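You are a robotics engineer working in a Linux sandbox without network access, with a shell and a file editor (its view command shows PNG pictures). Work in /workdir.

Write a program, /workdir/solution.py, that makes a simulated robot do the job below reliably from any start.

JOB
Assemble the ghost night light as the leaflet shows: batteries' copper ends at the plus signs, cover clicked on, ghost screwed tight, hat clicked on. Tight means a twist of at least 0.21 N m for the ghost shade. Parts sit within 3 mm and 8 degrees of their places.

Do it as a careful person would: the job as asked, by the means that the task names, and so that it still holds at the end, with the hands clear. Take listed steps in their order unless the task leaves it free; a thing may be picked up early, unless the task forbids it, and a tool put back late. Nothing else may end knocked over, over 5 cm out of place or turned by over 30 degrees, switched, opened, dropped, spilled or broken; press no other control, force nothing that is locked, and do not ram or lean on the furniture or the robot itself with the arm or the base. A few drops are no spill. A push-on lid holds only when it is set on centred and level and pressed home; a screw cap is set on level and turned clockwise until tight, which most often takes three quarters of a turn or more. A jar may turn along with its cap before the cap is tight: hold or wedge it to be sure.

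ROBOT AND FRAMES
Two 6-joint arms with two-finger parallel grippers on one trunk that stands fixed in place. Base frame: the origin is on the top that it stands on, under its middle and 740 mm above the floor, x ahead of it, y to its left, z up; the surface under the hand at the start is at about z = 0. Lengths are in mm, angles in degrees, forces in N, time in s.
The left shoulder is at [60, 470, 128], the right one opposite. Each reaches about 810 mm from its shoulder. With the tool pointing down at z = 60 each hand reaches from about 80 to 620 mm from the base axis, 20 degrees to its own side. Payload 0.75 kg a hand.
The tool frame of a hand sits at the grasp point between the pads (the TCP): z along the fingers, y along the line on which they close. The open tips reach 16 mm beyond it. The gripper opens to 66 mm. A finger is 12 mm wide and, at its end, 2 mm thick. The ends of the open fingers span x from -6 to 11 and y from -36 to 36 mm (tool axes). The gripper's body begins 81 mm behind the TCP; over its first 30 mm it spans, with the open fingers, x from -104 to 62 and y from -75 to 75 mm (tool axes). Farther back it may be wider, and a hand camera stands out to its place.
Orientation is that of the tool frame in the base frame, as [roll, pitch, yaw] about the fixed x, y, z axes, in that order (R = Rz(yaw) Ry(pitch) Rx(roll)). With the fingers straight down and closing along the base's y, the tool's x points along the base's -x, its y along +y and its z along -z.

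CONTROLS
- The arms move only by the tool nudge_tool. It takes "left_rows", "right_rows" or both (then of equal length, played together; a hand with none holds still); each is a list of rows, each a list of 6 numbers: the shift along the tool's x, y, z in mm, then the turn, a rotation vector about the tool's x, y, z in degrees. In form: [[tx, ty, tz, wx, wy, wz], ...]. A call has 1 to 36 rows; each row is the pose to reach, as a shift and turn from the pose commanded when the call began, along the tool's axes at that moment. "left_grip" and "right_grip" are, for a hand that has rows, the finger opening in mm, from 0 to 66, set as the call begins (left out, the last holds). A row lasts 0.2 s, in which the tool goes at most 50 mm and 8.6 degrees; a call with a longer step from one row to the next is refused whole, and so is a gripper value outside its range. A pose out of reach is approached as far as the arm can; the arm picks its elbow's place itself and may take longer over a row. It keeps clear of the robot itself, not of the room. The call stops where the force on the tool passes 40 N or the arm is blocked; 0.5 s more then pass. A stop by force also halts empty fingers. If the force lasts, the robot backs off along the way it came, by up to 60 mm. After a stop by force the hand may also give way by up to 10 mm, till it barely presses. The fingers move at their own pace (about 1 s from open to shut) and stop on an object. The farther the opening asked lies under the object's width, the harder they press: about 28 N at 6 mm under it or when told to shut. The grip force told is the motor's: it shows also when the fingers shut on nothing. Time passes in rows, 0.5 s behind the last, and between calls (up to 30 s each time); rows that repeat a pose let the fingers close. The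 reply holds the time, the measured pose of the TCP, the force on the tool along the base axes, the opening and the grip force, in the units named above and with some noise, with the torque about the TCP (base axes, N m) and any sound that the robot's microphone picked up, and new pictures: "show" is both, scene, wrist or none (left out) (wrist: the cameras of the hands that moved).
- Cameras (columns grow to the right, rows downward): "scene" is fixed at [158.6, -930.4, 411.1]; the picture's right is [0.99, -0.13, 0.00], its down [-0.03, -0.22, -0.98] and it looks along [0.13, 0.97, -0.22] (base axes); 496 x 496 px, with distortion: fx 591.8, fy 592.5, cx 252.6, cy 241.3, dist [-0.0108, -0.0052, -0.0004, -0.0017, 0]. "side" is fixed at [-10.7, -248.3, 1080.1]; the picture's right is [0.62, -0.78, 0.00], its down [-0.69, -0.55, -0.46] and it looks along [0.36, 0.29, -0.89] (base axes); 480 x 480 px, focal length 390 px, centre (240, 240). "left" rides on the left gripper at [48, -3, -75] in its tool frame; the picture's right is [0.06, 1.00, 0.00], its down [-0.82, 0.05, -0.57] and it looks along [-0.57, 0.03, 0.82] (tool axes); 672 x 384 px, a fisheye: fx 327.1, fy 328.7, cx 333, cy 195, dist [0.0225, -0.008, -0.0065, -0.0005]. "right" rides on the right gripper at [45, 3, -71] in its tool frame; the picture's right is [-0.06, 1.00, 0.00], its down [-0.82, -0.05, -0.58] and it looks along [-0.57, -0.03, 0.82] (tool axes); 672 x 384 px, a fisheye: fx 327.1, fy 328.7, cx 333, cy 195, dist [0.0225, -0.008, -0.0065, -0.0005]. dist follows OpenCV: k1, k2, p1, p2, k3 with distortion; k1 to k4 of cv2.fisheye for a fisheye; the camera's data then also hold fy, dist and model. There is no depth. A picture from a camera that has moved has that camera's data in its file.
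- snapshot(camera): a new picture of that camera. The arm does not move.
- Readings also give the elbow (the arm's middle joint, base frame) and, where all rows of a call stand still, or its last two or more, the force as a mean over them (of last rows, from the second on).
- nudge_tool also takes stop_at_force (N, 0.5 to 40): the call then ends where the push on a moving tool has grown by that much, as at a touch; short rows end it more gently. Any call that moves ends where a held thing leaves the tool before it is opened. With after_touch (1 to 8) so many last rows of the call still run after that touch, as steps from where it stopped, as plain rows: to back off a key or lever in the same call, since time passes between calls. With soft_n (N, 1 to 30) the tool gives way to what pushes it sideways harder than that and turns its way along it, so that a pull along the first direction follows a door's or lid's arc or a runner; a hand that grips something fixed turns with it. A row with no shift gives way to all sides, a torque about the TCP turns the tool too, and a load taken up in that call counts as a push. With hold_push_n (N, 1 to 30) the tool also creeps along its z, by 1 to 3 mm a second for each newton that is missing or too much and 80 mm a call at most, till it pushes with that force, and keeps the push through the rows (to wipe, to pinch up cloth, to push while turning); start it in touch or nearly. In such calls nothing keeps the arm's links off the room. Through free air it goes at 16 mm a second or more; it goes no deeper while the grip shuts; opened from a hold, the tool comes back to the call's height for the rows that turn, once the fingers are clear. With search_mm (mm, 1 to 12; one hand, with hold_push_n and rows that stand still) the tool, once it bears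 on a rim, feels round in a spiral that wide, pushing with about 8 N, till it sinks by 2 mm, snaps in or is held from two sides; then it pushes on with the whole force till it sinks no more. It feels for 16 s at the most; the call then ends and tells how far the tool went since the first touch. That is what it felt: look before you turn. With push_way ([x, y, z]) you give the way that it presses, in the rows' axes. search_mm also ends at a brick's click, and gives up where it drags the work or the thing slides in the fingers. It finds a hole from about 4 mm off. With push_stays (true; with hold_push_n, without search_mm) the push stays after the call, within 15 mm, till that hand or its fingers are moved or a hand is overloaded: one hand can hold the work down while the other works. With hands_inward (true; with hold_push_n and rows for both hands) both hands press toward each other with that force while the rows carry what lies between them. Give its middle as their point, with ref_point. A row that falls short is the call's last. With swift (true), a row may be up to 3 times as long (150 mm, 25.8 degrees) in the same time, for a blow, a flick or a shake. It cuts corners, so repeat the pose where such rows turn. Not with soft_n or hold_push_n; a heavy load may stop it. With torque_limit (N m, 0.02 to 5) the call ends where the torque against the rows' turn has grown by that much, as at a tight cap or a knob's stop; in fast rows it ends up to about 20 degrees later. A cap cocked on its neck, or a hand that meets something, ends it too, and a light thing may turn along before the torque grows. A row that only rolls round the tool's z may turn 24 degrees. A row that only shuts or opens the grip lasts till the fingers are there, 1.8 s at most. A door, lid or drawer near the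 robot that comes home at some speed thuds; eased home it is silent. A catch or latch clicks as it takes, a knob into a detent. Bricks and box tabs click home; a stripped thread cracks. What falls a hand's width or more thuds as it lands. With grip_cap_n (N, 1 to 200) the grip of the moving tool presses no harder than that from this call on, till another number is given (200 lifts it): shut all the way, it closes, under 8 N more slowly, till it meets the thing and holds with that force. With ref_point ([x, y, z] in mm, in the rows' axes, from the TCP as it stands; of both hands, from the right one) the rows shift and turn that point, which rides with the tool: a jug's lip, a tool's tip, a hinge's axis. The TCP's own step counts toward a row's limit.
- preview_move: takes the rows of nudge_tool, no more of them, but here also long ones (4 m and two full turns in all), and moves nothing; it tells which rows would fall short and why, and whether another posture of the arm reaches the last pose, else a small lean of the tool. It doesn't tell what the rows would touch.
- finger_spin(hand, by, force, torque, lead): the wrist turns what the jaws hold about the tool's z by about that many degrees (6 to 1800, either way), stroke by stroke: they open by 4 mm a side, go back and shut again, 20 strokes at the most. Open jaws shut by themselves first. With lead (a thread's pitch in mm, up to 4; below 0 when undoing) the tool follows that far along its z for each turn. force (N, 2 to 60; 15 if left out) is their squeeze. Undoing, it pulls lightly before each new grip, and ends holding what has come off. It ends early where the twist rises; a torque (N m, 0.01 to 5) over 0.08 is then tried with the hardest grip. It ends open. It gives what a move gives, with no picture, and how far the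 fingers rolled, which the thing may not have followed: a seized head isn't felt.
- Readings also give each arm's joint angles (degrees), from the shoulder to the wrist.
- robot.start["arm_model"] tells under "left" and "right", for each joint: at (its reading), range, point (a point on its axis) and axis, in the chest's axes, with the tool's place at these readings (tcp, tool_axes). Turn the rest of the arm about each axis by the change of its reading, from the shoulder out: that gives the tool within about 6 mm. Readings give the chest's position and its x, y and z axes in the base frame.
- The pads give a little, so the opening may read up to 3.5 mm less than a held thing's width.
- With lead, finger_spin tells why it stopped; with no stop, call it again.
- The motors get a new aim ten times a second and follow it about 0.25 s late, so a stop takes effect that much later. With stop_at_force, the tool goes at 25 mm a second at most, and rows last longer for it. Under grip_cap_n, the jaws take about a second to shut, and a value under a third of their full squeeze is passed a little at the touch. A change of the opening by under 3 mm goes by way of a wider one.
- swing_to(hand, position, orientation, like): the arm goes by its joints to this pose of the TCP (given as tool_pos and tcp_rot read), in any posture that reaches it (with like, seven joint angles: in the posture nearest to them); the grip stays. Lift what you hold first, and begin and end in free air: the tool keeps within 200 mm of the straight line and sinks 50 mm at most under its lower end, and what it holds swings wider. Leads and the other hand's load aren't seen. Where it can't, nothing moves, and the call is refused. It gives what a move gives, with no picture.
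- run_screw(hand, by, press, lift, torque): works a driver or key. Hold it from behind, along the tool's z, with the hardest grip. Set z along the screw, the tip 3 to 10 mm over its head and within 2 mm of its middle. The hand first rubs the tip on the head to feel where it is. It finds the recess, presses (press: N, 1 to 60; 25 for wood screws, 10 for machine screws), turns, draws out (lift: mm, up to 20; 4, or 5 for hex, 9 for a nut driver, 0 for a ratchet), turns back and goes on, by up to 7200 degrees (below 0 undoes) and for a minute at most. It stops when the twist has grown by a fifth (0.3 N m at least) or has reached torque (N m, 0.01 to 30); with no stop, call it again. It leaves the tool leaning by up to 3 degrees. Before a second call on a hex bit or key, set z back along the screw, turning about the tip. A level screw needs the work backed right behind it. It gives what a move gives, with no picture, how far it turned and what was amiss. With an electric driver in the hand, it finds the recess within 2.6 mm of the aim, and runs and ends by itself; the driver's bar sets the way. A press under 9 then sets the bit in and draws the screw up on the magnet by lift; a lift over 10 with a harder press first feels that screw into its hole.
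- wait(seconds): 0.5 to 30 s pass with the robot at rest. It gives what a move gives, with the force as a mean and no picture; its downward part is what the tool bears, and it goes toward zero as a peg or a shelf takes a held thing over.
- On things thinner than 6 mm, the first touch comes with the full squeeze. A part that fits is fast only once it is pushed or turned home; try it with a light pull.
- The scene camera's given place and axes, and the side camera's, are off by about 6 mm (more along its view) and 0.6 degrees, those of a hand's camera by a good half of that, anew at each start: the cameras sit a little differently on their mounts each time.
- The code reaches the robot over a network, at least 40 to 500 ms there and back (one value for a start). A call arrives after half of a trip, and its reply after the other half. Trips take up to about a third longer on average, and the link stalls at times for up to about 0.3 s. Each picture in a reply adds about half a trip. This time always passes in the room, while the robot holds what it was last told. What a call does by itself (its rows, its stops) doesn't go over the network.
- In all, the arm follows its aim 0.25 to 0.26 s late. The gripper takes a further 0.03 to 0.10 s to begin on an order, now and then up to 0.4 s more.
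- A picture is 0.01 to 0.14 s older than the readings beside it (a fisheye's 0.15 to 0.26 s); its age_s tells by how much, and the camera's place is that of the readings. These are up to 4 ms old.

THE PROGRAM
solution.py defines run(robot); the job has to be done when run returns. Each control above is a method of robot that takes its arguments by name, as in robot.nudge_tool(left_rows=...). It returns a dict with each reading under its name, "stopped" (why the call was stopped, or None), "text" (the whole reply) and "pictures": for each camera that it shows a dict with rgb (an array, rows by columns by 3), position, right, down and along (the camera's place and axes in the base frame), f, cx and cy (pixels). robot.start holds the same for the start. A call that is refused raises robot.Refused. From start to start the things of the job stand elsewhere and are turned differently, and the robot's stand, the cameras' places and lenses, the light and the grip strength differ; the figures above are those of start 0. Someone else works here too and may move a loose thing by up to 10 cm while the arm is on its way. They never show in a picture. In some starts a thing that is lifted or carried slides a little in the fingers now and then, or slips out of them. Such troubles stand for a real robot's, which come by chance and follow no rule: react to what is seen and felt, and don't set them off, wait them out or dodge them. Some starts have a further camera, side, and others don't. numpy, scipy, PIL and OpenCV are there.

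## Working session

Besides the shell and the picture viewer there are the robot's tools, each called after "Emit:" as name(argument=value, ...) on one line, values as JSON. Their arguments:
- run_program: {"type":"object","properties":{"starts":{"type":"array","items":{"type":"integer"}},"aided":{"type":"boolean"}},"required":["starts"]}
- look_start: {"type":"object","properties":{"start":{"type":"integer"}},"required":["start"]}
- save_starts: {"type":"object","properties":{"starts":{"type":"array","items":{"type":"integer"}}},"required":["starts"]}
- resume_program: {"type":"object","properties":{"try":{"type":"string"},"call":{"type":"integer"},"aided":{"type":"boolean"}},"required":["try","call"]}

Start 0 reads:
time: 0.0
left_tool_pos: [357.3, 457.0, 284.2]
left_tcp_rot: [179.9, -0.4, 179.9]
left_ft_force: [0.4, -0.6, 0.7]
left_moment: [-0.01, -0.02, 0.0]
left_grip_width: 66.0
left_gripper_force: 0.0
left_joint angles: [2.5, -10.6, 0.0, 91.0, -0.1, 100.1, 2.4]
left_elbow: [63.0, 470.0, 434.0]
right_tool_pos: [396.2, -469.7, 204.9]
right_tcp_rot: [-179.9, -0.5, -179.8]
right_ft_force: [0.5, 0.7, 0.3]
right_moment: [-0.03, 0.04, 0.0]
right_grip_width: 66.0
right_gripper_force: 0.1
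right_joint angles: [0.1, -3.9, 0.0, 99.0, -0.1, 85.4, -0.2]
right_elbow: [98.9, -470.0, 431.1]
chest position: [0.1, 0.0, 128.2]
chest axes: [[1.0, 0.0, 0.0], [0.0, 1.0, 0.0], [0.0, 0.0, 1.0]]
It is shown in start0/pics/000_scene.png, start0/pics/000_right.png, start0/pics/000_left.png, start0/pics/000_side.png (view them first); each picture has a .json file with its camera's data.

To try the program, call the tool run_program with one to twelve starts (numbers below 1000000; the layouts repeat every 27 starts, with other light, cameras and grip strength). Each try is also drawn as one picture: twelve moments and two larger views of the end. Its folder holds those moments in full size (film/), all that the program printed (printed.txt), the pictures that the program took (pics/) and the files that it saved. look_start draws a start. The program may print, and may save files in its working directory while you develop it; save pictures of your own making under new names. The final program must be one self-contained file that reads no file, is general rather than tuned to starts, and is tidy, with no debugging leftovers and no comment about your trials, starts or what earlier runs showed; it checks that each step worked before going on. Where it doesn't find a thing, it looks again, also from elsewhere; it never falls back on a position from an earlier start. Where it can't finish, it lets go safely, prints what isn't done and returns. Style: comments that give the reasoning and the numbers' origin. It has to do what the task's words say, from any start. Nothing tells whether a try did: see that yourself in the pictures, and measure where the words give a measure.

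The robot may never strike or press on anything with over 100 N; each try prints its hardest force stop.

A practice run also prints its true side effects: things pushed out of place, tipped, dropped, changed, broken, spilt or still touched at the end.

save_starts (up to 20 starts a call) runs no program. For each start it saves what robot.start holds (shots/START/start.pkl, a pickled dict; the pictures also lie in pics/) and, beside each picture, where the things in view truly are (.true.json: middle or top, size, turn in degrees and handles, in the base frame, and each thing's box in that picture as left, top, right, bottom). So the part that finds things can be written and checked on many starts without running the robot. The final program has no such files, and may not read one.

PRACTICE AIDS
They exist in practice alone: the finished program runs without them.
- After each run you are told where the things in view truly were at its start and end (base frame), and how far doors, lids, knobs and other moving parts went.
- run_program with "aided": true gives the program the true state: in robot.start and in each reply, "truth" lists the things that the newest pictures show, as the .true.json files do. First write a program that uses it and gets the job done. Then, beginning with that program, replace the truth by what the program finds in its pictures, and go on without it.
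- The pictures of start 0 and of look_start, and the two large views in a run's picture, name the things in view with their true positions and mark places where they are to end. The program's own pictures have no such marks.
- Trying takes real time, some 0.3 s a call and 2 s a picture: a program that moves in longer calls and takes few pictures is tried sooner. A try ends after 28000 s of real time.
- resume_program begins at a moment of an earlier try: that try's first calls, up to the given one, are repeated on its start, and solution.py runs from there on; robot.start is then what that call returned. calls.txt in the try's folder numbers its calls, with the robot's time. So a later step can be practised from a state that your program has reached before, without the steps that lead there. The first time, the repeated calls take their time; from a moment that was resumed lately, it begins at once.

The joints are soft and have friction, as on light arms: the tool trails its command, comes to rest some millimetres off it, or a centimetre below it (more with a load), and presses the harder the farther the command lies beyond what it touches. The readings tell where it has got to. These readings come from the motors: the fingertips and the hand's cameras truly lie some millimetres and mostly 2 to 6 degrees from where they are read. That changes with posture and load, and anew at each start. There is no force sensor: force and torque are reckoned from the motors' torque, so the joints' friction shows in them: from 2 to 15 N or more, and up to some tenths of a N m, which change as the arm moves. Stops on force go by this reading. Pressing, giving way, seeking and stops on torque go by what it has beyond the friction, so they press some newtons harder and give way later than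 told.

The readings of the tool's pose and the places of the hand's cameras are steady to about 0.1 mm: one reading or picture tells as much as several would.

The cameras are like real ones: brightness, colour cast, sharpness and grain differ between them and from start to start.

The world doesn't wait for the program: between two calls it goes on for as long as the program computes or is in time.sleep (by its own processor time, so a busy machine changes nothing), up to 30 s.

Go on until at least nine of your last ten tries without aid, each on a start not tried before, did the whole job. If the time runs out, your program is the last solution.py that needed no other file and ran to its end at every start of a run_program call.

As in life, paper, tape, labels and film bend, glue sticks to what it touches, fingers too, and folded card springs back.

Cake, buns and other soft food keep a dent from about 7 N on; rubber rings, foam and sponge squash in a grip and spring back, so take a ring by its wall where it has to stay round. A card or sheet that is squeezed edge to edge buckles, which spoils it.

```bash
cd /workdir; ls -laR . | head -50; for f in start0/pics/*.json; do echo $f; cat $f; echo; done; nproc; free -g; python3 -V
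```

```text
.:
total 16
drwxr-xr-x  4 agent agent 4096 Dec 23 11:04 .
drwxr-xr-x 22 root  root  4096 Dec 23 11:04 ..
drwxr-xr-x  2 agent agent 4096 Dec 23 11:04 pics
drwxr-xr-x  3 agent agent 4096 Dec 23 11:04 start0

./pics:
total 8
drwxr-xr-x 2 agent agent 4096 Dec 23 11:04 .
drwxr-xr-x 4 agent agent 4096 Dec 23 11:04 ..

./start0:
total 12
drwxr-xr-x 3 agent agent 4096 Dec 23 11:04 .
drwxr-xr-x 4 agent agent 4096 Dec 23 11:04 ..
drwxr-xr-x 2 agent agent 4096 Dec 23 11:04 pics

./start0/pics:
total 1304
drwxr-xr-x 2 agent agent   4096 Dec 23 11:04 .
drwxr-xr-x 3 agent agent   4096 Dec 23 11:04 ..
-rw-r--r-- 1 agent agent    270 Jan  1  1970 000_left.json
-rw-r--r-- 1 agent agent 313357 Jan  1  1970 000_left.png
-rw-r--r-- 1 agent agent    275 Jan  1  1970 000_right.json
-rw-r--r-- 1 agent agent 310924 Jan  1  1970 000_right.png
-rw-r--r-- 1 agent agent    275 Jan  1  1970 000_scene.json
-rw-r--r-- 1 agent agent 346253 Jan  1  1970 000_scene.png
-rw-r--r-- 1 agent agent    195 Jan  1  1970 000_side.json
-rw-r--r-- 1 agent agent 332824 Jan  1  1970 000_side.png
start0/pics/000_left.json
{"position": [309.3, 454.8, 359.8], "right": [-0.0572, 0.9984, 0.0034], "down": [0.8204, 0.0451, 0.57], "along": [0.5689, 0.0353, -0.8216], "f": 327.1, "cx": 333.0, "cy": 195.0, "fy": 328.7, "dist": [0.0225, -0.008, -0.0065, -0.0005], "model": "fisheye", "age_s": 0.237}
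start0/pics/000_right.json
{"position": [351.4, -467.3, 276.0], "right": [0.0572, 0.9983, -0.0009], "down": [0.8209, -0.0465, 0.5692], "along": [0.5683, -0.0333, -0.8222], "f": 327.1, "cx": 333.0, "cy": 195.0, "fy": 328.7, "dist": [0.0225, -0.008, -0.0065, -0.0005], "model": "fisheye", "age_s": 0.183}
start0/pics/000_scene.json
{"position": [158.6, -930.4, 411.1], "right": [0.9911, -0.1332, 0.0], "down": [-0.0291, -0.2164, -0.9759], "along": [0.13, 0.9672, -0.2183], "f": 591.8, "cx": 252.6, "cy": 241.3, "fy": 592.5, "dist": [-0.0108, -0.0052, -0.0004, -0.0017, 0], "model": "radial", "age_s": 0.112}
start0/pics/000_side.json
{"position": [-10.7, -248.3, 1080.1], "right": [0.6223, -0.7827, 0.0], "down": [-0.693, -0.551, -0.4648], "along": [0.3638, 0.2893, -0.8854], "f": 390.0, "cx": 240.0, "cy": 240.0, "age_s": 0.099}
2
               total        used        free      shared  buff/cache   available
Mem:               3           0           3           0           0           3
Swap:              0           0           0
Python 3.13.15
```

View /workdir/start0/pics/000_scene.png

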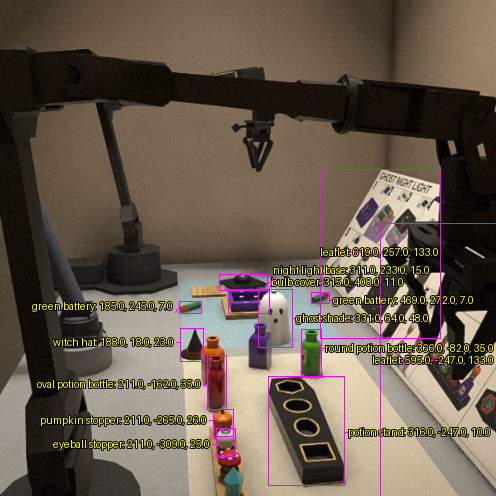

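View /workdir/start0/pics/000_right.png

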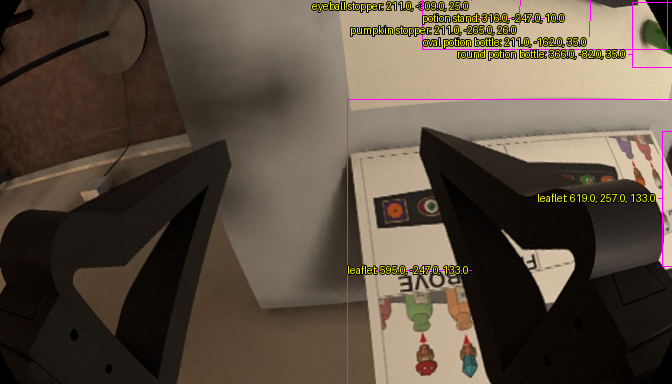

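View /workdir/start0/pics/000_left.png

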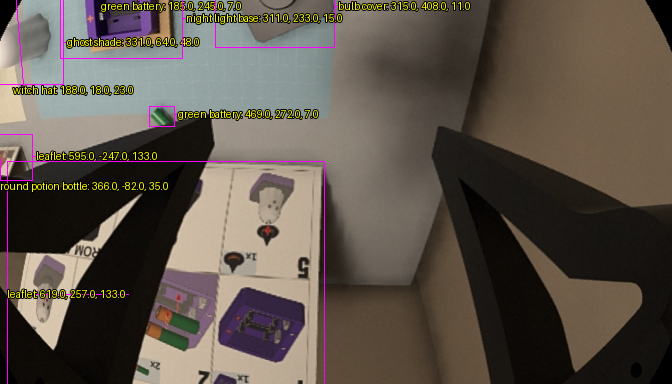

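View /workdir/start0/pics/000_side.png

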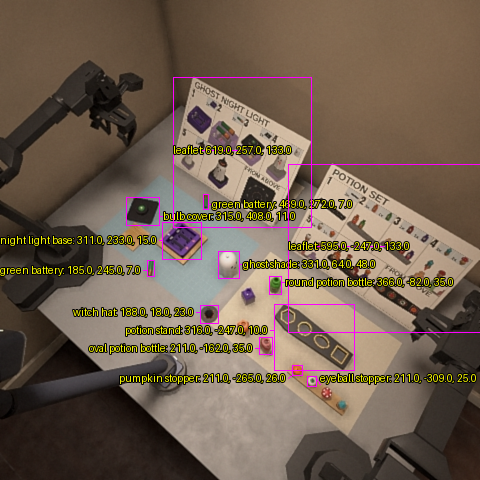

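Emit:
save_starts(starts=[0,1,2,3,4,5,6,7,8,9,10,11,12,13,14,15,16,17,18,19])

```text
shots/0: start.pkl, pics/000_scene.true.json, pics/000_right.true.json, pics/000_left.true.json, pics/000_side.true.json
shots/1: start.pkl, pics/000_scene.true.json, pics/000_right.true.json, pics/000_left.true.json, pics/000_side.true.json
shots/2: start.pkl, pics/000_scene.true.json, pics/000_right.true.json, pics/000_left.true.json, pics/000_side.true.json
shots/3: start.pkl, pics/000_scene.true.json, pics/000_right.true.json, pics/000_left.true.json, pics/000_side.true.json
shots/4: start.pkl, pics/000_scene.true.json, pics/000_right.true.json, pics/000_left.true.json, pics/000_side.true.json
shots/5: start.pkl, pics/000_scene.true.json, pics/000_right.true.json, pics/000_left.true.json, pics/000_side.true.json
shots/6: start.pkl, pics/000_scene.true.json, pics/000_right.true.json, pics/000_left.true.json, pics/000_side.true.json
shots/7: start.pkl, pics/000_scene.true.json, pics/000_right.true.json, pics/000_left.true.json, pics/000_side.true.json
shots/8: start.pkl, pics/000_scene.true.json, pics/000_right.true.json, pics/000_left.true.json, pics/000_side.true.json
shots/9: start.pkl, pics/000_scene.true.json, pics/000_right.true.json, pics/000_left.true.json, pics/000_side.true.json
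shots/10: start.pkl, pics/000_scene.true.json, pics/000_right.true.json, pics/000_left.true.json, pics/000_side.true.json
shots/11: start.pkl, pics/000_scene.true.json, pics/000_right.true.json, pics/000_left.true.json, pics/000_side.true.json
shots/12: start.pkl, pics/000_scene.true.json, pics/000_right.true.json, pics/000_left.true.json, pics/000_side.true.json
shots/13: start.pkl, pics/000_scene.true.json, pics/000_right.true.json, pics/000_left.true.json, pics/000_side.true.json
shots/14: start.pkl, pics/000_scene.true.json, pics/000_right.true.json, pics/000_left.true.json, pics/000_side.true.json
shots/15: start.pkl, pics/000_scene.true.json, pics/000_right.true.json, pics/000_left.true.json, pics/000_side.true.json
shots/16: start.pkl, pics/000_scene.true.json, pics/000_right.true.json, pics/000_left.true.json, pics/000_side.true.json
shots/17: start.pkl, pics/000_scene.true.json, pics/000_right.true.json, pics/000_left.true.json, pics/000_side.true.json
shots/18: start.pkl, pics/000_scene.true.json, pics/000_right.true.json, pics/000_left.true.json, pics/000_side.true.json
shots/19: start.pkl, pics/000_scene.true.json, pics/000_right.true.json, pics/000_left.true.json, pics/000_side.true.json
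```

Emit:
save_starts(starts=[20,21,22,23,24,25,26,27,28,29])

```text
shots/20: start.pkl, pics/000_scene.true.json, pics/000_right.true.json, pics/000_left.true.json, pics/000_side.true.json
shots/21: start.pkl, pics/000_scene.true.json, pics/000_right.true.json, pics/000_left.true.json, pics/000_side.true.json
shots/22: start.pkl, pics/000_scene.true.json, pics/000_right.true.json, pics/000_left.true.json, pics/000_side.true.json
shots/23: start.pkl, pics/000_scene.true.json, pics/000_right.true.json, pics/000_left.true.json, pics/000_side.true.json
shots/24: start.pkl, pics/000_scene.true.json, pics/000_right.true.json, pics/000_left.true.json, pics/000_side.true.json
shots/25: start.pkl, pics/000_scene.true.json, pics/000_right.true.json, pics/000_left.true.json, pics/000_side.true.json
shots/26: start.pkl, pics/000_scene.true.json, pics/000_right.true.json, pics/000_left.true.json, pics/000_side.true.json
shots/27: start.pkl, pics/000_scene.true.json, pics/000_right.true.json, pics/000_left.true.json, pics/000_side.true.json
shots/28: start.pkl, pics/000_scene.true.json, pics/000_right.true.json, pics/000_left.true.json, pics/000_side.true.json
shots/29: start.pkl, pics/000_scene.true.json, pics/000_right.true.json, pics/000_left.true.json, pics/000_side.true.json
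```

```bash
cd /workdir; ls shots/0/pics shots/1/pics; cat shots/0/pics/000_side.true.json; echo; python3 -c "
import pickle
s=pickle.load(open('shots/0/start.pkl','rb'))
for k,v in s.items():
    if k!='pictures': print(k,':',v)
for k,v in s['pictures'].items():
    print(k,{a:(b if a!='rgb' else b.shape) for a,b in v.items()})
"; pip list 2>/dev/null
```

```text
shots/0/pics:
000_left.json
000_left.png
000_left.true.json
000_right.json
000_right.png
000_right.true.json
000_scene.json
000_scene.png
000_scene.true.json
000_side.json
000_side.png
000_side.true.json

shots/1/pics:
000_left.json
000_left.png
000_left.true.json
000_right.json
000_right.png
000_right.true.json
000_scene.json
000_scene.png
000_scene.true.json
000_side.json
000_side.png
000_side.true.json
{"time_s": 0.0, "things": [{"name": "green battery", "centre": [469.0, 272.0, 7.0], "size": [50.0, 14.0, 15.0], "yaw": 41.0, "tilt": 0, "foot_top_z": [0.0, 15.0], "box": [203, 194, 208, 209]}, {"name": "green battery", "centre": [185.0, 245.0, 7.0], "size": [50.0, 14.0, 15.0], "yaw": -142.0, "tilt": 0, "foot_top_z": [0.0, 15.0], "box": [147, 260, 154, 276]}, {"name": "bulb cover", "centre": [315.0, 408.0, 11.0], "size": [88.0, 88.0, 22.0], "yaw": 116.0, "tilt": 0, "foot_top_z": [0.0, 22.0], "box": [126, 197, 159, 225]}, {"name": "ghost shade", "centre": [331.0, 64.0, 48.0], "size": [61.0, 61.0, 96.0], "yaw": -1.0, "tilt": 0, "foot_top_z": [0.0, 96.0], "box": [218, 251, 239, 278]}, {"name": "witch hat", "centre": [188.0, 18.0, 23.0], "size": [52.0, 52.0, 46.0], "yaw": -145.0, "tilt": 0, "foot_top_z": [0.0, 46.0], "box": [200, 305, 218, 323]}, {"name": "eyeball stopper", "centre": [211.0, -309.0, 25.0], "size": [23.0, 23.0, 39.0], "yaw": -90.0, "tilt": 0, "foot_top_z": [5.0, 44.0], "box": [307, 376, 316, 386]},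 {"name": "potion stand", "centre": [316.0, -247.0, 10.0], "size": [228.0, 66.0, 20.0], "yaw": -90.0, "tilt": 0, "foot_top_z": [0.0, 20.0], "box": [274, 304, 354, 370]}, {"name": "leaflet", "centre": [595.0, -247.0, 133.0], "size": [420.0, 193.0, 265.0], "yaw": -90.0, "tilt": 0, "foot_top_z": [0.0, 265.0], "box": [288, 164, 480, 332]}, {"name": "pumpkin stopper", "centre": [211.0, -265.0, 26.0], "size": [25.0, 25.0, 42.0], "yaw": -90.0, "tilt": 0, "foot_top_z": [5.0, 47.0], "box": [292, 365, 302, 375]}, {"name": "night light base", "centre": [311.0, 233.0, 15.0], "size": [88.0, 88.0, 30.0], "yaw": -90.0, "tilt": 0, "foot_top_z": [0.0, 30.0], "box": [162, 222, 201, 259]}, {"name": "leaflet", "centre": [619.0, 257.0, 133.0], "size": [420.0, 193.0, 265.0], "yaw": -89.0, "tilt": 0, "foot_top_z": [0.0, 265.0], "box": [173, 77, 311, 227]}, {"name": "oval potion bottle", "centre": [211.0, -162.0, 35.0], "size": [38.0, 25.0, 70.0], "yaw": -110.0, "tilt": 0, "foot_top_z": [0.0, 70.0], "box": [259, 337, 272, 354]}, {"name": "round potion bottle", "centre": [366.0, -82.0, 35.0], "size": [32.0, 32.0, 70.0], "yaw": -70.0, "tilt": 0, "foot_top_z": [0.0, 70.0], "box": [269, 276, 281, 294]}]}
stopped : None
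text : time: 0.0
left_tool_pos: [357.3, 457.0, 284.2]
left_tcp_rot: [179.9, -0.4, 179.9]
left_ft_force: [0.4, -0.6, 0.7]
left_moment: [-0.01, -0.02, 0.0]
left_grip_width: 66.0
left_gripper_force: 0.0
left_joint angles: [2.5, -10.6, 0.0, 91.0, -0.1, 100.1, 2.4]
left_elbow: [63.0, 470.0, 434.0]
right_tool_pos: [396.2, -469.7, 204.9]
right_tcp_rot: [-179.9, -0.5, -179.8]
right_ft_force: [0.5, 0.7, 0.3]
right_moment: [-0.03, 0.04, 0.0]
right_grip_width: 66.0
right_gripper_force: 0.1
right_joint angles: [0.1, -3.9, 0.0, 99.0, -0.1, 85.4, -0.2]
right_elbow: [98.9, -470.0, 431.1]
chest position: [0.1, 0.0, 128.2]
chest axes: [[1.0, 0.0, 0.0], [0.0, 1.0, 0.0], [0.0, 0.0, 1.0]]
time : 0.0
left_tool_pos : [357.3, 457.0, 284.2]
left_tcp_rot : [179.9, -0.4, 179.9]
left_ft_force : [0.4, -0.6, 0.7]
left_moment : [-0.01, -0.02, 0.0]
left_grip_width : 66.0
left_gripper_force : 0.0
left_joint angles : [2.5, -10.6, 0.0, 91.0, -0.1, 100.1, 2.4]
left_elbow : [63.0, 470.0, 434.0]
right_tool_pos : [396.2, -469.7, 204.9]
right_tcp_rot : [-179.9, -0.5, -179.8]
right_ft_force : [0.5, 0.7, 0.3]
right_moment : [-0.03, 0.04, 0.0]
right_grip_width : 66.0
right_gripper_force : 0.1
right_joint angles : [0.1, -3.9, 0.0, 99.0, -0.1, 85.4, -0.2]
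right_elbow : [98.9, -470.0, 431.1]
chest position : [0.1, 0.0, 128.2]
chest axes : [[1.0, 0.0, 0.0], [0.0, 1.0, 0.0], [0.0, 0.0, 1.0]]
arm_model : {'left': {'at': [2.54, -10.61, 0.0, 90.99, -0.08, 100.11, 2.43], 'range': [[-175.0, 175.0], [-104.0, 70.0], [0.0, 0.0], [2.0, 178.0], [-175.0, 175.0], [-105.0, 126.0], [-175.0, 175.0]], 'point': [[60.0, 470.0, -48.0], [60.0, 470.0, 0.0], [60.0, 470.0, 0.0], [63.3, 469.9, 305.9], [260.3, 461.1, 339.3], [358.8, 456.7, 356.0], [357.9, 456.9, 251.2]], 'axis': [[0.0, 0.0, -1.0], [0.0444, 0.999, 0.0], [0.0, 0.0, 0.0], [0.0444, 0.999, 0.0], [-0.985, 0.0437, -0.1671], [0.0441, 0.999, 0.0014], [0.0086, -0.0018, 1.0]], 'slides': [False, False, False, False, False, False, False], 'tcp': [357.2, 457.1, 156.2], 'tool_axes': [[-1.0, 0.0009, 0.0078], [0.001, 1.0, 0.0018], [-0.0078, 0.0018, -1.0]]}, 'right': {'at': [0.09, -3.9, 0.0, 99.0, -0.09, 85.42, -0.19], 'range': [[-175.0, 175.0], [-104.0, 70.0], [0.0, 0.0], [2.0, 178.0], [-175.0, 175.0], [-105.0, 126.0], [-175.0, 175.0]], 'point': [[60.0, -470.0, -48.0], [60.0, -470.0, 0.0], [60.0, -470.0, 0.0], [99.0, -469.9, 303.4], [298.2, -469.6, 285.6], [397.8, -469.5, 276.7], [396.9, -469.6, 172.0]], 'axis': [[0.0, 0.0, 1.0], [-0.0016, 1.0, 0.0], [0.0, 0.0, 0.0], [-0.0016, 1.0, 0.0], [0.996, 0.0016, -0.0889], [-0.0017, 1.0, -0.0016], [-0.0091, -0.0016, -1.0]], 'slides': [False, False, False, False, False, False, False], 'tcp': [396.1, -469.8, 77.0], 'tool_axes': [[-1.0, -0.0041, 0.0083], [-0.0042, 1.0, -0.0016], [-0.0083, -0.0016, -1.0]]}}
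scene {'position': array([ 158.6, -930.4,  411.1]), 'right': array([ 0.9911, -0.1332,  0.    ]), 'down': array([-0.0291, -0.2164, -0.9759]), 'along': array([ 0.13  ,  0.9672, -0.2183]), 'f': 591.8, 'cx': 252.6, 'cy': 241.3, 'fy': 592.5, 'dist': array([-0.0108, -0.0052, -0.0004, -0.0017,  0.    ]), 'model': 'radial', 'age_s': 0.112, 'rgb': (496, 496, 3)}
right {'position': array([ 351.4, -467.3,  276. ]), 'right': array([ 5.720e-02,  9.983e-01, -9.000e-04]), 'down': array([ 0.8209, -0.0465,  0.5692]), 'along': array([ 0.5683, -0.0333, -0.8222]), 'f': 327.1, 'cx': 333.0, 'cy': 195.0, 'fy': 328.7, 'dist': array([ 0.0225, -0.008 , -0.0065, -0.0005]), 'model': 'fisheye', 'age_s': 0.183, 'rgb': (384, 672, 3)}
left {'position': array([309.3, 454.8, 359.8]), 'right': array([-0.0572,  0.9984,  0.0034]), 'down': array([0.8204, 0.0451, 0.57  ]), 'along': array([ 0.5689,  0.0353, -0.8216]), 'f': 327.1, 'cx': 333.0, 'cy': 195.0, 'fy': 328.7, 'dist': array([ 0.0225, -0.008 , -0.0065, -0.0005]), 'model': 'fisheye', 'age_s': 0.237, 'rgb': (384, 672, 3)}
side {'position': array([ -10.7, -248.3, 1080.1]), 'right': array([ 0.6223, -0.7827,  0.    ]), 'down': array([-0.693 , -0.551 , -0.4648]), 'along': array([ 0.3638,  0.2893, -0.8854]), 'f': 390.0, 'cx': 240.0, 'cy': 240.0, 'age_s': 0.099, 'rgb': (480, 480, 3)}
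```

```bash
cd /workdir; python3 dev/summ.py | grep -v others | cut -c1-200 | tail -n +112 | sed 's/\.0//g; s/ {}//'; cat > dev/mont.py <<'E'
import sys,cv2,numpy as np
def mont(files,out,cols,scale=1.0):
    ims=[cv2.imread(f) if isinstance(f,str) else f for f in files]
    ims=[i for i in ims if i is not None]
    h=max(i.shape[0] for i in ims);w=max(i.shape[1] for i in ims)
    rows=(len(ims)+cols-1)//cols
    M=np.zeros((rows*h,cols*w,3),np.uint8)
    for k,i in enumerate(ims):
        M[k//cols*h:k//cols*h+i.shape[0],k%cols*w:k%cols*w+i.shape[1]]=i
    if scale!=1: M=cv2.resize(M,None,fx=scale,fy=scale,interpolation=cv2.INTER_CUBIC if scale>1 else cv2.INTER_AREA)
    cv2.imwrite(out,M)
if __name__=='__main__':
    mont(sys.argv[4:],sys.argv[1],int(sys.argv[2]),float(sys.argv[3]))
E
python3 dev/mont.py /tmp/m.png 4 1 shots/{1,2,3,4,5,6,7,8,9,10,11,12}/pics/000_side.png
```

```text
== 16 ['scene', 'right', 'left', 'side'] [329.6, 351, 321.6] [395.7, -469.8, 204.8] [ 145.6 -882.6  515.2] [ -47.2   23.3 1080.5] [0.1, 0.1, 128]
    bulb cover [310, 397, 11] [88, 88, 22] 2 0
    ghost shade [361, 73, 48] [61, 61, 96] 150 0
    green battery [129, 163, 7] [50, 14, 15] 51 0
    green battery [390, 308, 7] [50, 14, 15] -27 0
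    night light base [361, 183, 15] [88, 88, 30] -90 0
    witch hat [205, 127, 23] [52, 52, 46] -71 0
== 17 ['scene', 'right', 'left', 'side'] [316.4, 375.5, 339] [395.8, -469.5, 204.8] [-313.1 -706.1  448.5] [ -59.1  161.9 1043. ] [-0.1, 0, 127.8]
    bulb cover [389, 379, 11] [88, 88, 22] 111 0
    ghost shade [480, 178, 48] [61, 61, 96] -52 0
    green battery [197, 252, 7] [50, 14, 15] -73 0
    green battery [239, 146, 7] [50, 14, 15] -12 0
    night light base [361, 183, 15] [88, 88, 30] -90 0
    witch hat [369, 75, 23] [52, 52, 46] 98 0
== 18 ['scene', 'right', 'left', 'side'] [318.6, 320.8, 255.8] [396.2, -470, 204.5] [ 141.7 -927.8  333.7] [ 115.7  -85.1 1084.9] [0.1, 0, 128.1]
    bulb cover [374, 355, 11] [88, 88, 22] -104 0
    ghost shade [483, 157, 48] [61, 61, 96] 56 0
    green battery [344, 42, 7] [50, 14, 15] -150 0
    green battery [488, 316, 7] [50, 14, 15] -58 0
    night light base [361, 183, 15] [88, 88, 30] -90 0
    witch hat [265, -41, 23] [52, 52, 46] 128 0
== 19 ['scene', 'right', 'left', 'side'] [314, 366.9, 256.1] [396.1, -469.6, 204.3] [-237.8 -678.   538.7] [  39.9  -85.6 1093.7] [-0.2, -0, 127.9]
    bulb cover [456, 431, 11] [88, 88, 22] 127 0
    ghost shade [375, 36, 48] [61, 61, 96] 129 0
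    green battery [377, 304, 7] [50, 14, 15] -54 0
    green battery [492, 223, 7] [50, 14, 15] -11 0
    night light base [361, 183, 15] [88, 88, 30] -90 0
    witch hat [149, 176, 23] [52, 52, 46] -98 0
== 20 ['scene', 'right', 'left', 'side'] [288.6, 397.5, 280.1] [396, -469.5, 205.2] [-390.7 -690.9  512.8] [ -37.2  -33.2 1114.9] [-0.1, 0, 128]
    bulb cover [461, 322, 11] [88, 88, 22] -88 0
    ghost shade [431, -11, 48] [61, 61, 96] 171 0
    green battery [180, 206, 7] [50, 14, 15] 15 0
    green battery [369, 316, 7] [50, 14, 15] -146 0
    night light base [361, 183, 15] [88, 88, 30] -90 0
    witch hat [278, 49, 23] [52, 52, 46] -131 0
== 21 ['scene', 'right', 'left', 'side'] [310, 388.8, 255.7] [395.8, -470.1, 204.2] [-393.6 -671.5  449.7] [  90.7  -16.  1099.3] [0.1, -0, 128]
    bulb cover [378, 345, 11] [88, 88, 22] -96 0
    ghost shade [400, 46, 48] [61, 61, 96] 15 0
    green battery [150, 134, 7] [50, 14, 15] -167 0
    green battery [280, 390, 7] [50, 14, 15] -44 0
    night light base [311, 183, 15] [88, 88, 30] -90 0
    witch hat [299, -7, 23] [52, 52, 46] -94 0
== 22 ['scene', 'right', 'left', 'side'] [354.3, 437, 253.4] [289.9, 7, 214.8] [-158.5 -488.6  405. ] [  60.5  228.2 1022.7] [0, -0.1, 128]
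    bulb cover [434, 353, 11] [88, 88, 22] -129 0
    ghost shade [170, 240, 48] [61, 61, 96] 18 0
    green battery [191, 127, 7] [50, 14, 15] -110 0
    green battery [434, 47, 7] [50, 14, 15] 175 0
    night light base [361, 183, 15] [88, 88, 30] -90 0
    witch hat [261, 193, 23] [52, 52, 46] -55 0
== 23 ['scene', 'right', 'left', 'side'] [280.1, 356.8, 328] [290.3, 0.9, 215.3] [-217.3 -300.7  507. ] [112.8  66.5 950.4] [-0.1, 0, 127.9]
    bulb cover [487, 381, 11] [88, 88, 22] 61 0
    ghost shade [479, 153, 48] [61, 61, 96] 38 0
    green battery [268, 345, 13] [50, 14, 15] -174 11
    green battery [277, 193, 7] [50, 14, 15] -119 0
    night light base [361, 183, 15] [88, 88, 30] -90 0
    witch hat [252, 65, 23] [52, 52, 46] 31 0
== 24 ['scene', 'right', 'left', 'side'] [259.6, 396.5, 330.6] [395.7, -470.3, 204.5] [-1048.6 -1053.6   462.3] [  68.7   21.8 1137.5] [0.1, 0.1, 127.9]
    bulb cover [373, 337, 11] [88, 88, 22] 129 1
    ghost shade [354, 25, 48] [61, 61, 96] 33 0
    green battery [283, 233, 7] [50, 14, 15] 109 0
    green battery [286, 435, 7] [50, 14, 15] -34 0
    night light base [361, 183, 15] [88, 88, 30] -90 0
    witch hat [215, 35, 23] [52, 52, 46] -119 0
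== 25 ['scene', 'right', 'left', 'side'] [412.4, 430.3, 253] [290.1, 8.2, 215.1] [-587.7 -686.3  421. ] [  8.6 -45.3 982.6] [0.1, 0, 128]
    bulb cover [315, 361, 11] [88, 88, 22] 162 1
    ghost shade [169, 148, 48] [61, 61, 96] -19 0
    green battery [95, 237, 7] [50, 14, 15] 27 0
    green battery [160, 255, 7] [50, 14, 15] 88 0
    night light base [311, 183, 15] [88, 88, 30] -90 0
    witch hat [258, 10, 23] [52, 52, 46] 3 0
== 26 ['scene', 'right', 'left', 'side'] [344.7, 444.9, 281.7] [290, 6.4, 215.3] [-280.8 -267.8  463.8] [165.6 203.9 962.2] [0, -0, 128.1]
    bulb cover [400, 344, 11] [88, 88, 22] -143 0
    ghost shade [435, 191, 48] [61, 61, 96] 66 0
    green battery [234, 257, 10] [50, 14, 15] 106 7
    green battery [338, 93, 7] [50, 14, 15] -38 0
    night light base [311, 183, 15] [88, 88, 30] -90 0
    witch hat [217, 136, 23] [52, 52, 46] 81 0
== 27 ['scene', 'right', 'left', 'side'] [295.4, 410.8, 324.6] [290.1, 6.8, 215.9] [-244.2 -412.9  353.2] [-129.9  165.5 1287.5] [0.1, -0.1, 128]
    bulb cover [315, 408, 11] [88, 88, 22] 116 0
    ghost shade [331, 64, 48] [61, 61, 96] -1 0
    green battery [185, 245, 7] [50, 14, 15] -142 0
    green battery [469, 272, 7] [50, 14, 15] 41 0
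    night light base [311, 233, 15] [88, 88, 30] -90 0
    witch hat [188, 18, 23] [52, 52, 46] -145 0
== 28 ['scene', 'right', 'left', 'side'] [295.1, 343.3, 288.4] [395.9, -469.6, 204.2] [   45.9 -1278.6   417.5] [ 104.7   80.4 1129.4] [0.2, 0.1, 128]
    bulb cover [442, 400, 11] [88, 88, 22] 24 0
    ghost shade [474, -18, 48] [61, 61, 96] -148 0
    green battery [167, 162, 7] [50, 14, 15] -120 0
    green battery [251, 382, 7] [50, 14, 15] 48 114
    night light base [361, 183, 15] [88, 88, 30] -90 0
    witch hat [351, 54, 23] [52, 52, 46] -93 0
== 29 ['scene', 'right', 'left', 'side'] [323.4, 379.5, 336.5] [395.7, -469.4, 204.6] [-290.7 -730.2  424.8] [-148.7 -298.7 1391.5] [-0, 0.1, 128.1]
    bulb cover [310, 455, 11] [88, 88, 22] 132 0
    ghost shade [376, 38, 48] [61, 61, 96] -135 0
    green battery [274, 100, 7] [50, 14, 15] -17 0
    green battery [288, 287, 13] [50, 14, 15] -70 11
    night light base [361, 183, 15] [88, 88, 30] -90 0
    witch hat [240, 4, 23] [52, 52, 46] 8 0
```

View /tmp/m.png

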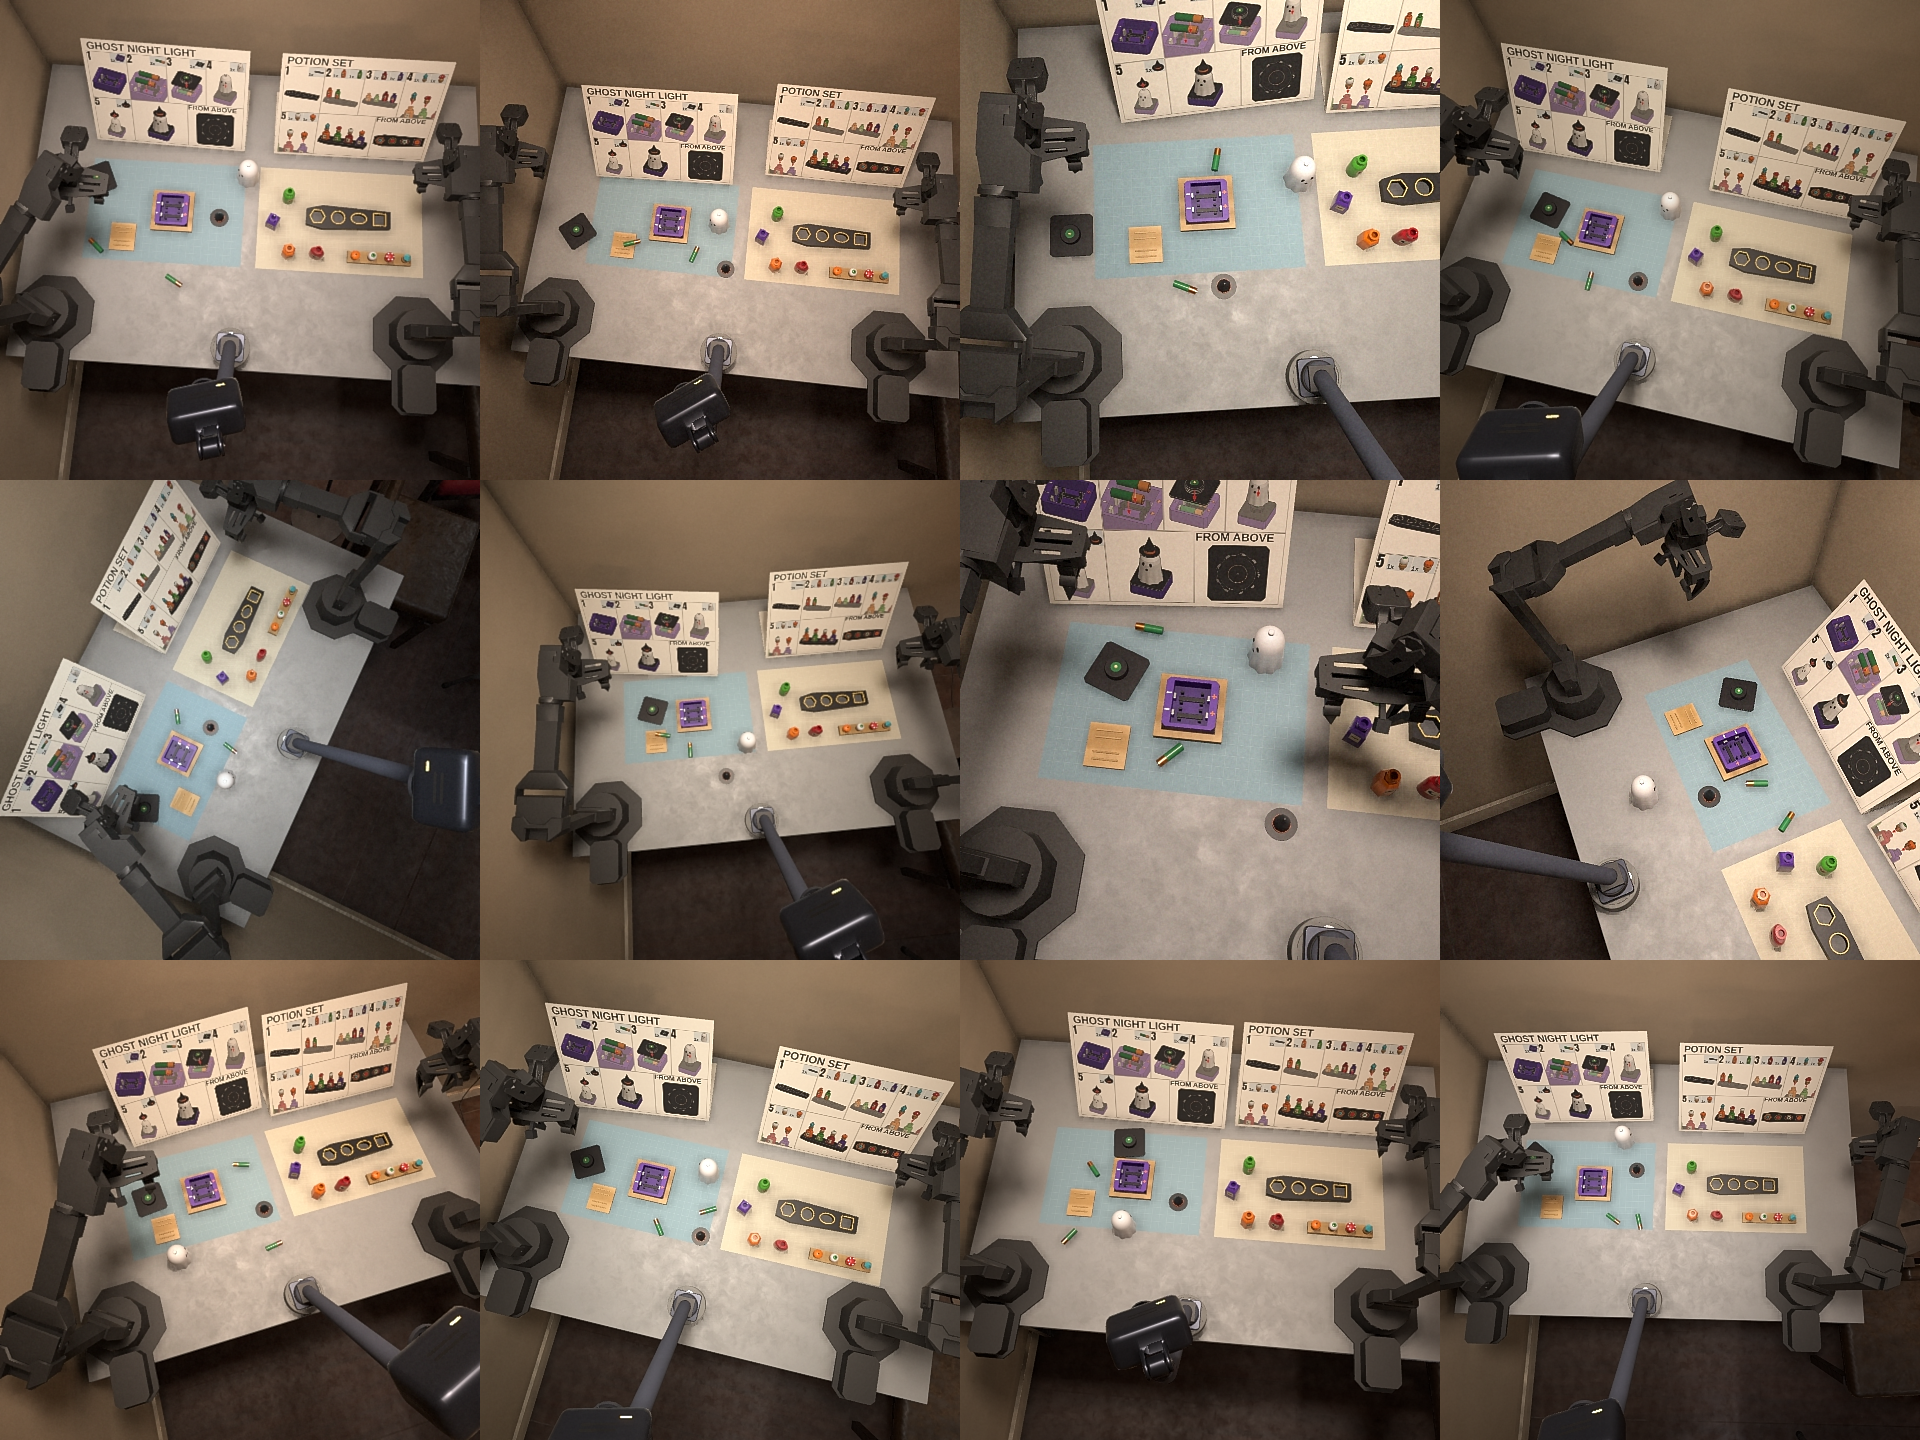

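Emit:
look_start(start=26)

```text
time: 0.0
left_tool_pos: [344.7, 444.9, 281.7]
left_tcp_rot: [179.9, -0.6, -180.0]
left_ft_force: [0.5, -0.6, 0.0]
left_moment: [0.02, 0.04, -0.03]
left_grip_width: 65.9
left_gripper_force: 0.1
left_joint angles: [5.1, -12.8, 0.0, 93.7, 0.0, 99.8, 5.0]
left_elbow: [52.0, 470.9, 434.0]
right_tool_pos: [290.0, 6.4, 215.3]
right_tcp_rot: [-179.4, -0.4, -179.9]
right_ft_force: [-0.1, 0.7, 0.1]
right_moment: [-0.01, 0.02, 0.01]
right_grip_width: 65.9
right_gripper_force: 0.1
right_joint angles: [64.2, 46.2, 0.0, 19.7, 0.1, 114.8, 64.1]
right_elbow: [172.1, -238.0, 292.9]
chest position: [0.0, -0.0, 128.1]
chest axes: [[1.0, -0.0002, 0.0], [0.0002, 1.0, 0.0], [0.0, 0.0, 1.0]]
pictures: runs/003_start26/pics/000_scene.png, runs/003_start26/pics/000_right.png, runs/003_start26/pics/000_left.png, runs/003_start26/pics/000_side.png
```

```bash
cd /workdir; python3 dev/mont.py /tmp/m.png 2 1.6 runs/003_start26/pics/000_scene.png shots/26/pics/000_scene.png
```

```text
(no output)
```

View /tmp/m.png

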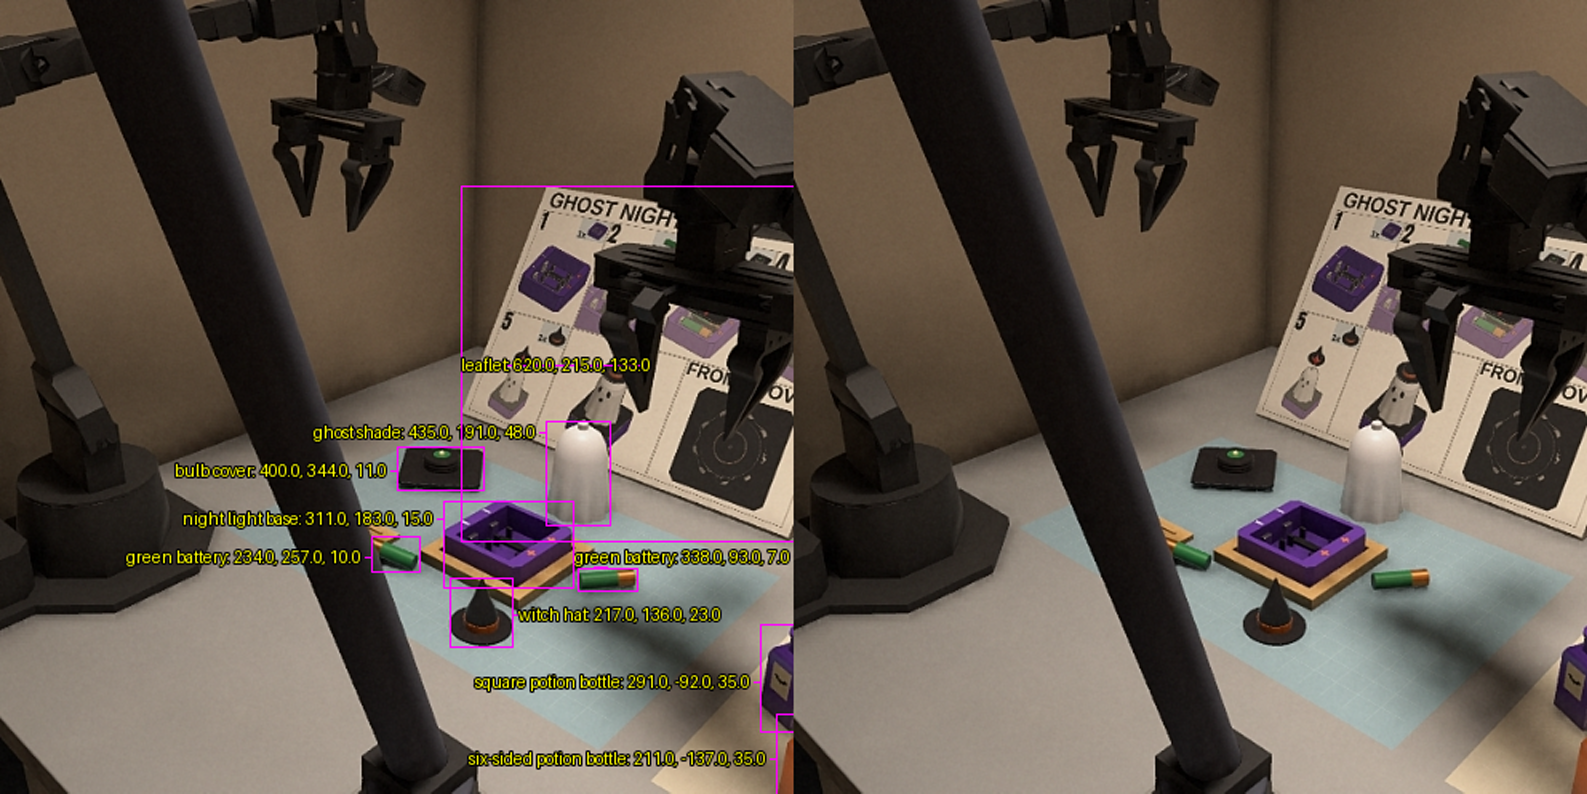

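```bash
cd /workdir; cat > dev/xlib.py <<'E'
import numpy as np, cv2, pickle, time
from scipy.spatial.transform import Rotation as Rot
np.set_printoptions(precision=1,suppress=True,linewidth=160)
def rpy(a): return Rot.from_euler('xyz',a,degrees=True).as_matrix()
def rv(v): return Rot.from_rotvec(v,degrees=True).as_matrix()
def torv(R): return Rot.from_matrix(R).as_rotvec(degrees=True)
def down(head=0,lean=0):
    # head: direction in which camera looks (tool -x); lean>0: fingers point towards head direction
    return rv([0,0,head])@rv([0,-lean,0])@np.diag([-1.,1,-1])
class Arm:
    def __init__(s,robot,side):
        s.robot=robot;s.side=side;s.last=robot.start
        s.p,s.R=s.read();s.log=[]
    def read(s):
        return np.array(s.last[s.side+'_tool_pos'],float),rpy(s.last[s.side+'_tcp_rot'])
    def go(s,p,R=None,step=40,turn=8,hold=0,grip=None,verbose=True,**kw):
        p=np.array(p,float);R=s.R if R is None else R
        d=s.R.T@(p-s.p);w=torv(s.R.T@R)
        n=int(max(1,np.ceil(np.linalg.norm(d)/step),np.ceil(np.linalg.norm(w)/turn)))
        rows=[list(map(float,np.r_[d,w]*k/n)) for k in range(1,n+1)]
        rows+=[rows[-1]]*hold
        a={s.side+'_rows':rows}
        if grip is not None:a[s.side+'_grip']=grip
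        s.last=s.robot.nudge_tool(**a,**kw)
        s.p,s.R=p,R
        s.note(verbose)
        return s.last
    def note(s,verbose=True):
        q,Q=s.read();L=s.last
        s.log.append(dict(p=s.p,R=s.R,r={k:v for k,v in L.items() if k!='pictures'}))
        if verbose: print('t%.1f'%L['time'],'cmd',s.p,'err',q-s.p,torv(Q@s.R.T),'F',L[s.side+'_ft_force'],'M',L[s.side+'_moment'],'g',L[s.side+'_grip_width'],L[s.side+'_gripper_force'],L['stopped'])
E
cat > dev/x1.py <<'E'
def run(robot):
    A=Arm(robot,'left')
    print([a for a in dir(robot) if not a.startswith('_')])
    print(robot.start.get('truth'))
    r=A.go([400,257,230],down(0,30),show='wrist',hold=2);print(r['text']); print(r.keys())
    A.go([500,330,200],down(0,25),show='wrist',hold=2)
    A.go([500,190,200],down(0,25),show='wrist',hold=2)
    A.go([311,233,160],down(0,-20),show='wrist',hold=2)
    A.go([311,233,70],down(0,-20),show='wrist',hold=2)
    A.go([290,233,55],down(0,0),show='wrist',hold=2)
    A.go([311,253,55],down(-90,0),show='wrist',hold=2)
    A.go([311,213,55],down(89,0),show='wrist',hold=2)
    A.go([311,213,100],down(0,0))
    A.go([290,408,60],down(0,0),show='wrist',hold=2)
    A.go([270,408,40],down(0,35),show='wrist',hold=2)
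    A.go([270,408,150],down(0,0))
    A.go([290,130,130],down(-60,10),show='wrist',hold=2)
    A.go([180,100,130],down(-70,10))
    A.go([170,70,50],down(-70,35),show='wrist',hold=2)
    A.go([170,70,130],down(-70,10))
    A.go([165,265,50],down(-50,0),show='wrist',hold=2)
    A.go([165,265,150],down(-50,0),show='wrist',hold=2)
    print(robot.snapshot(camera='left').keys())
    print(robot.preview_move(left_rows=[[-500,0,0,0,0,0]]))
    pickle.dump(A.log,open('log.pkl','wb'))
E
cat dev/xlib.py dev/x1.py > solution.py
```

```text
(no output)
```

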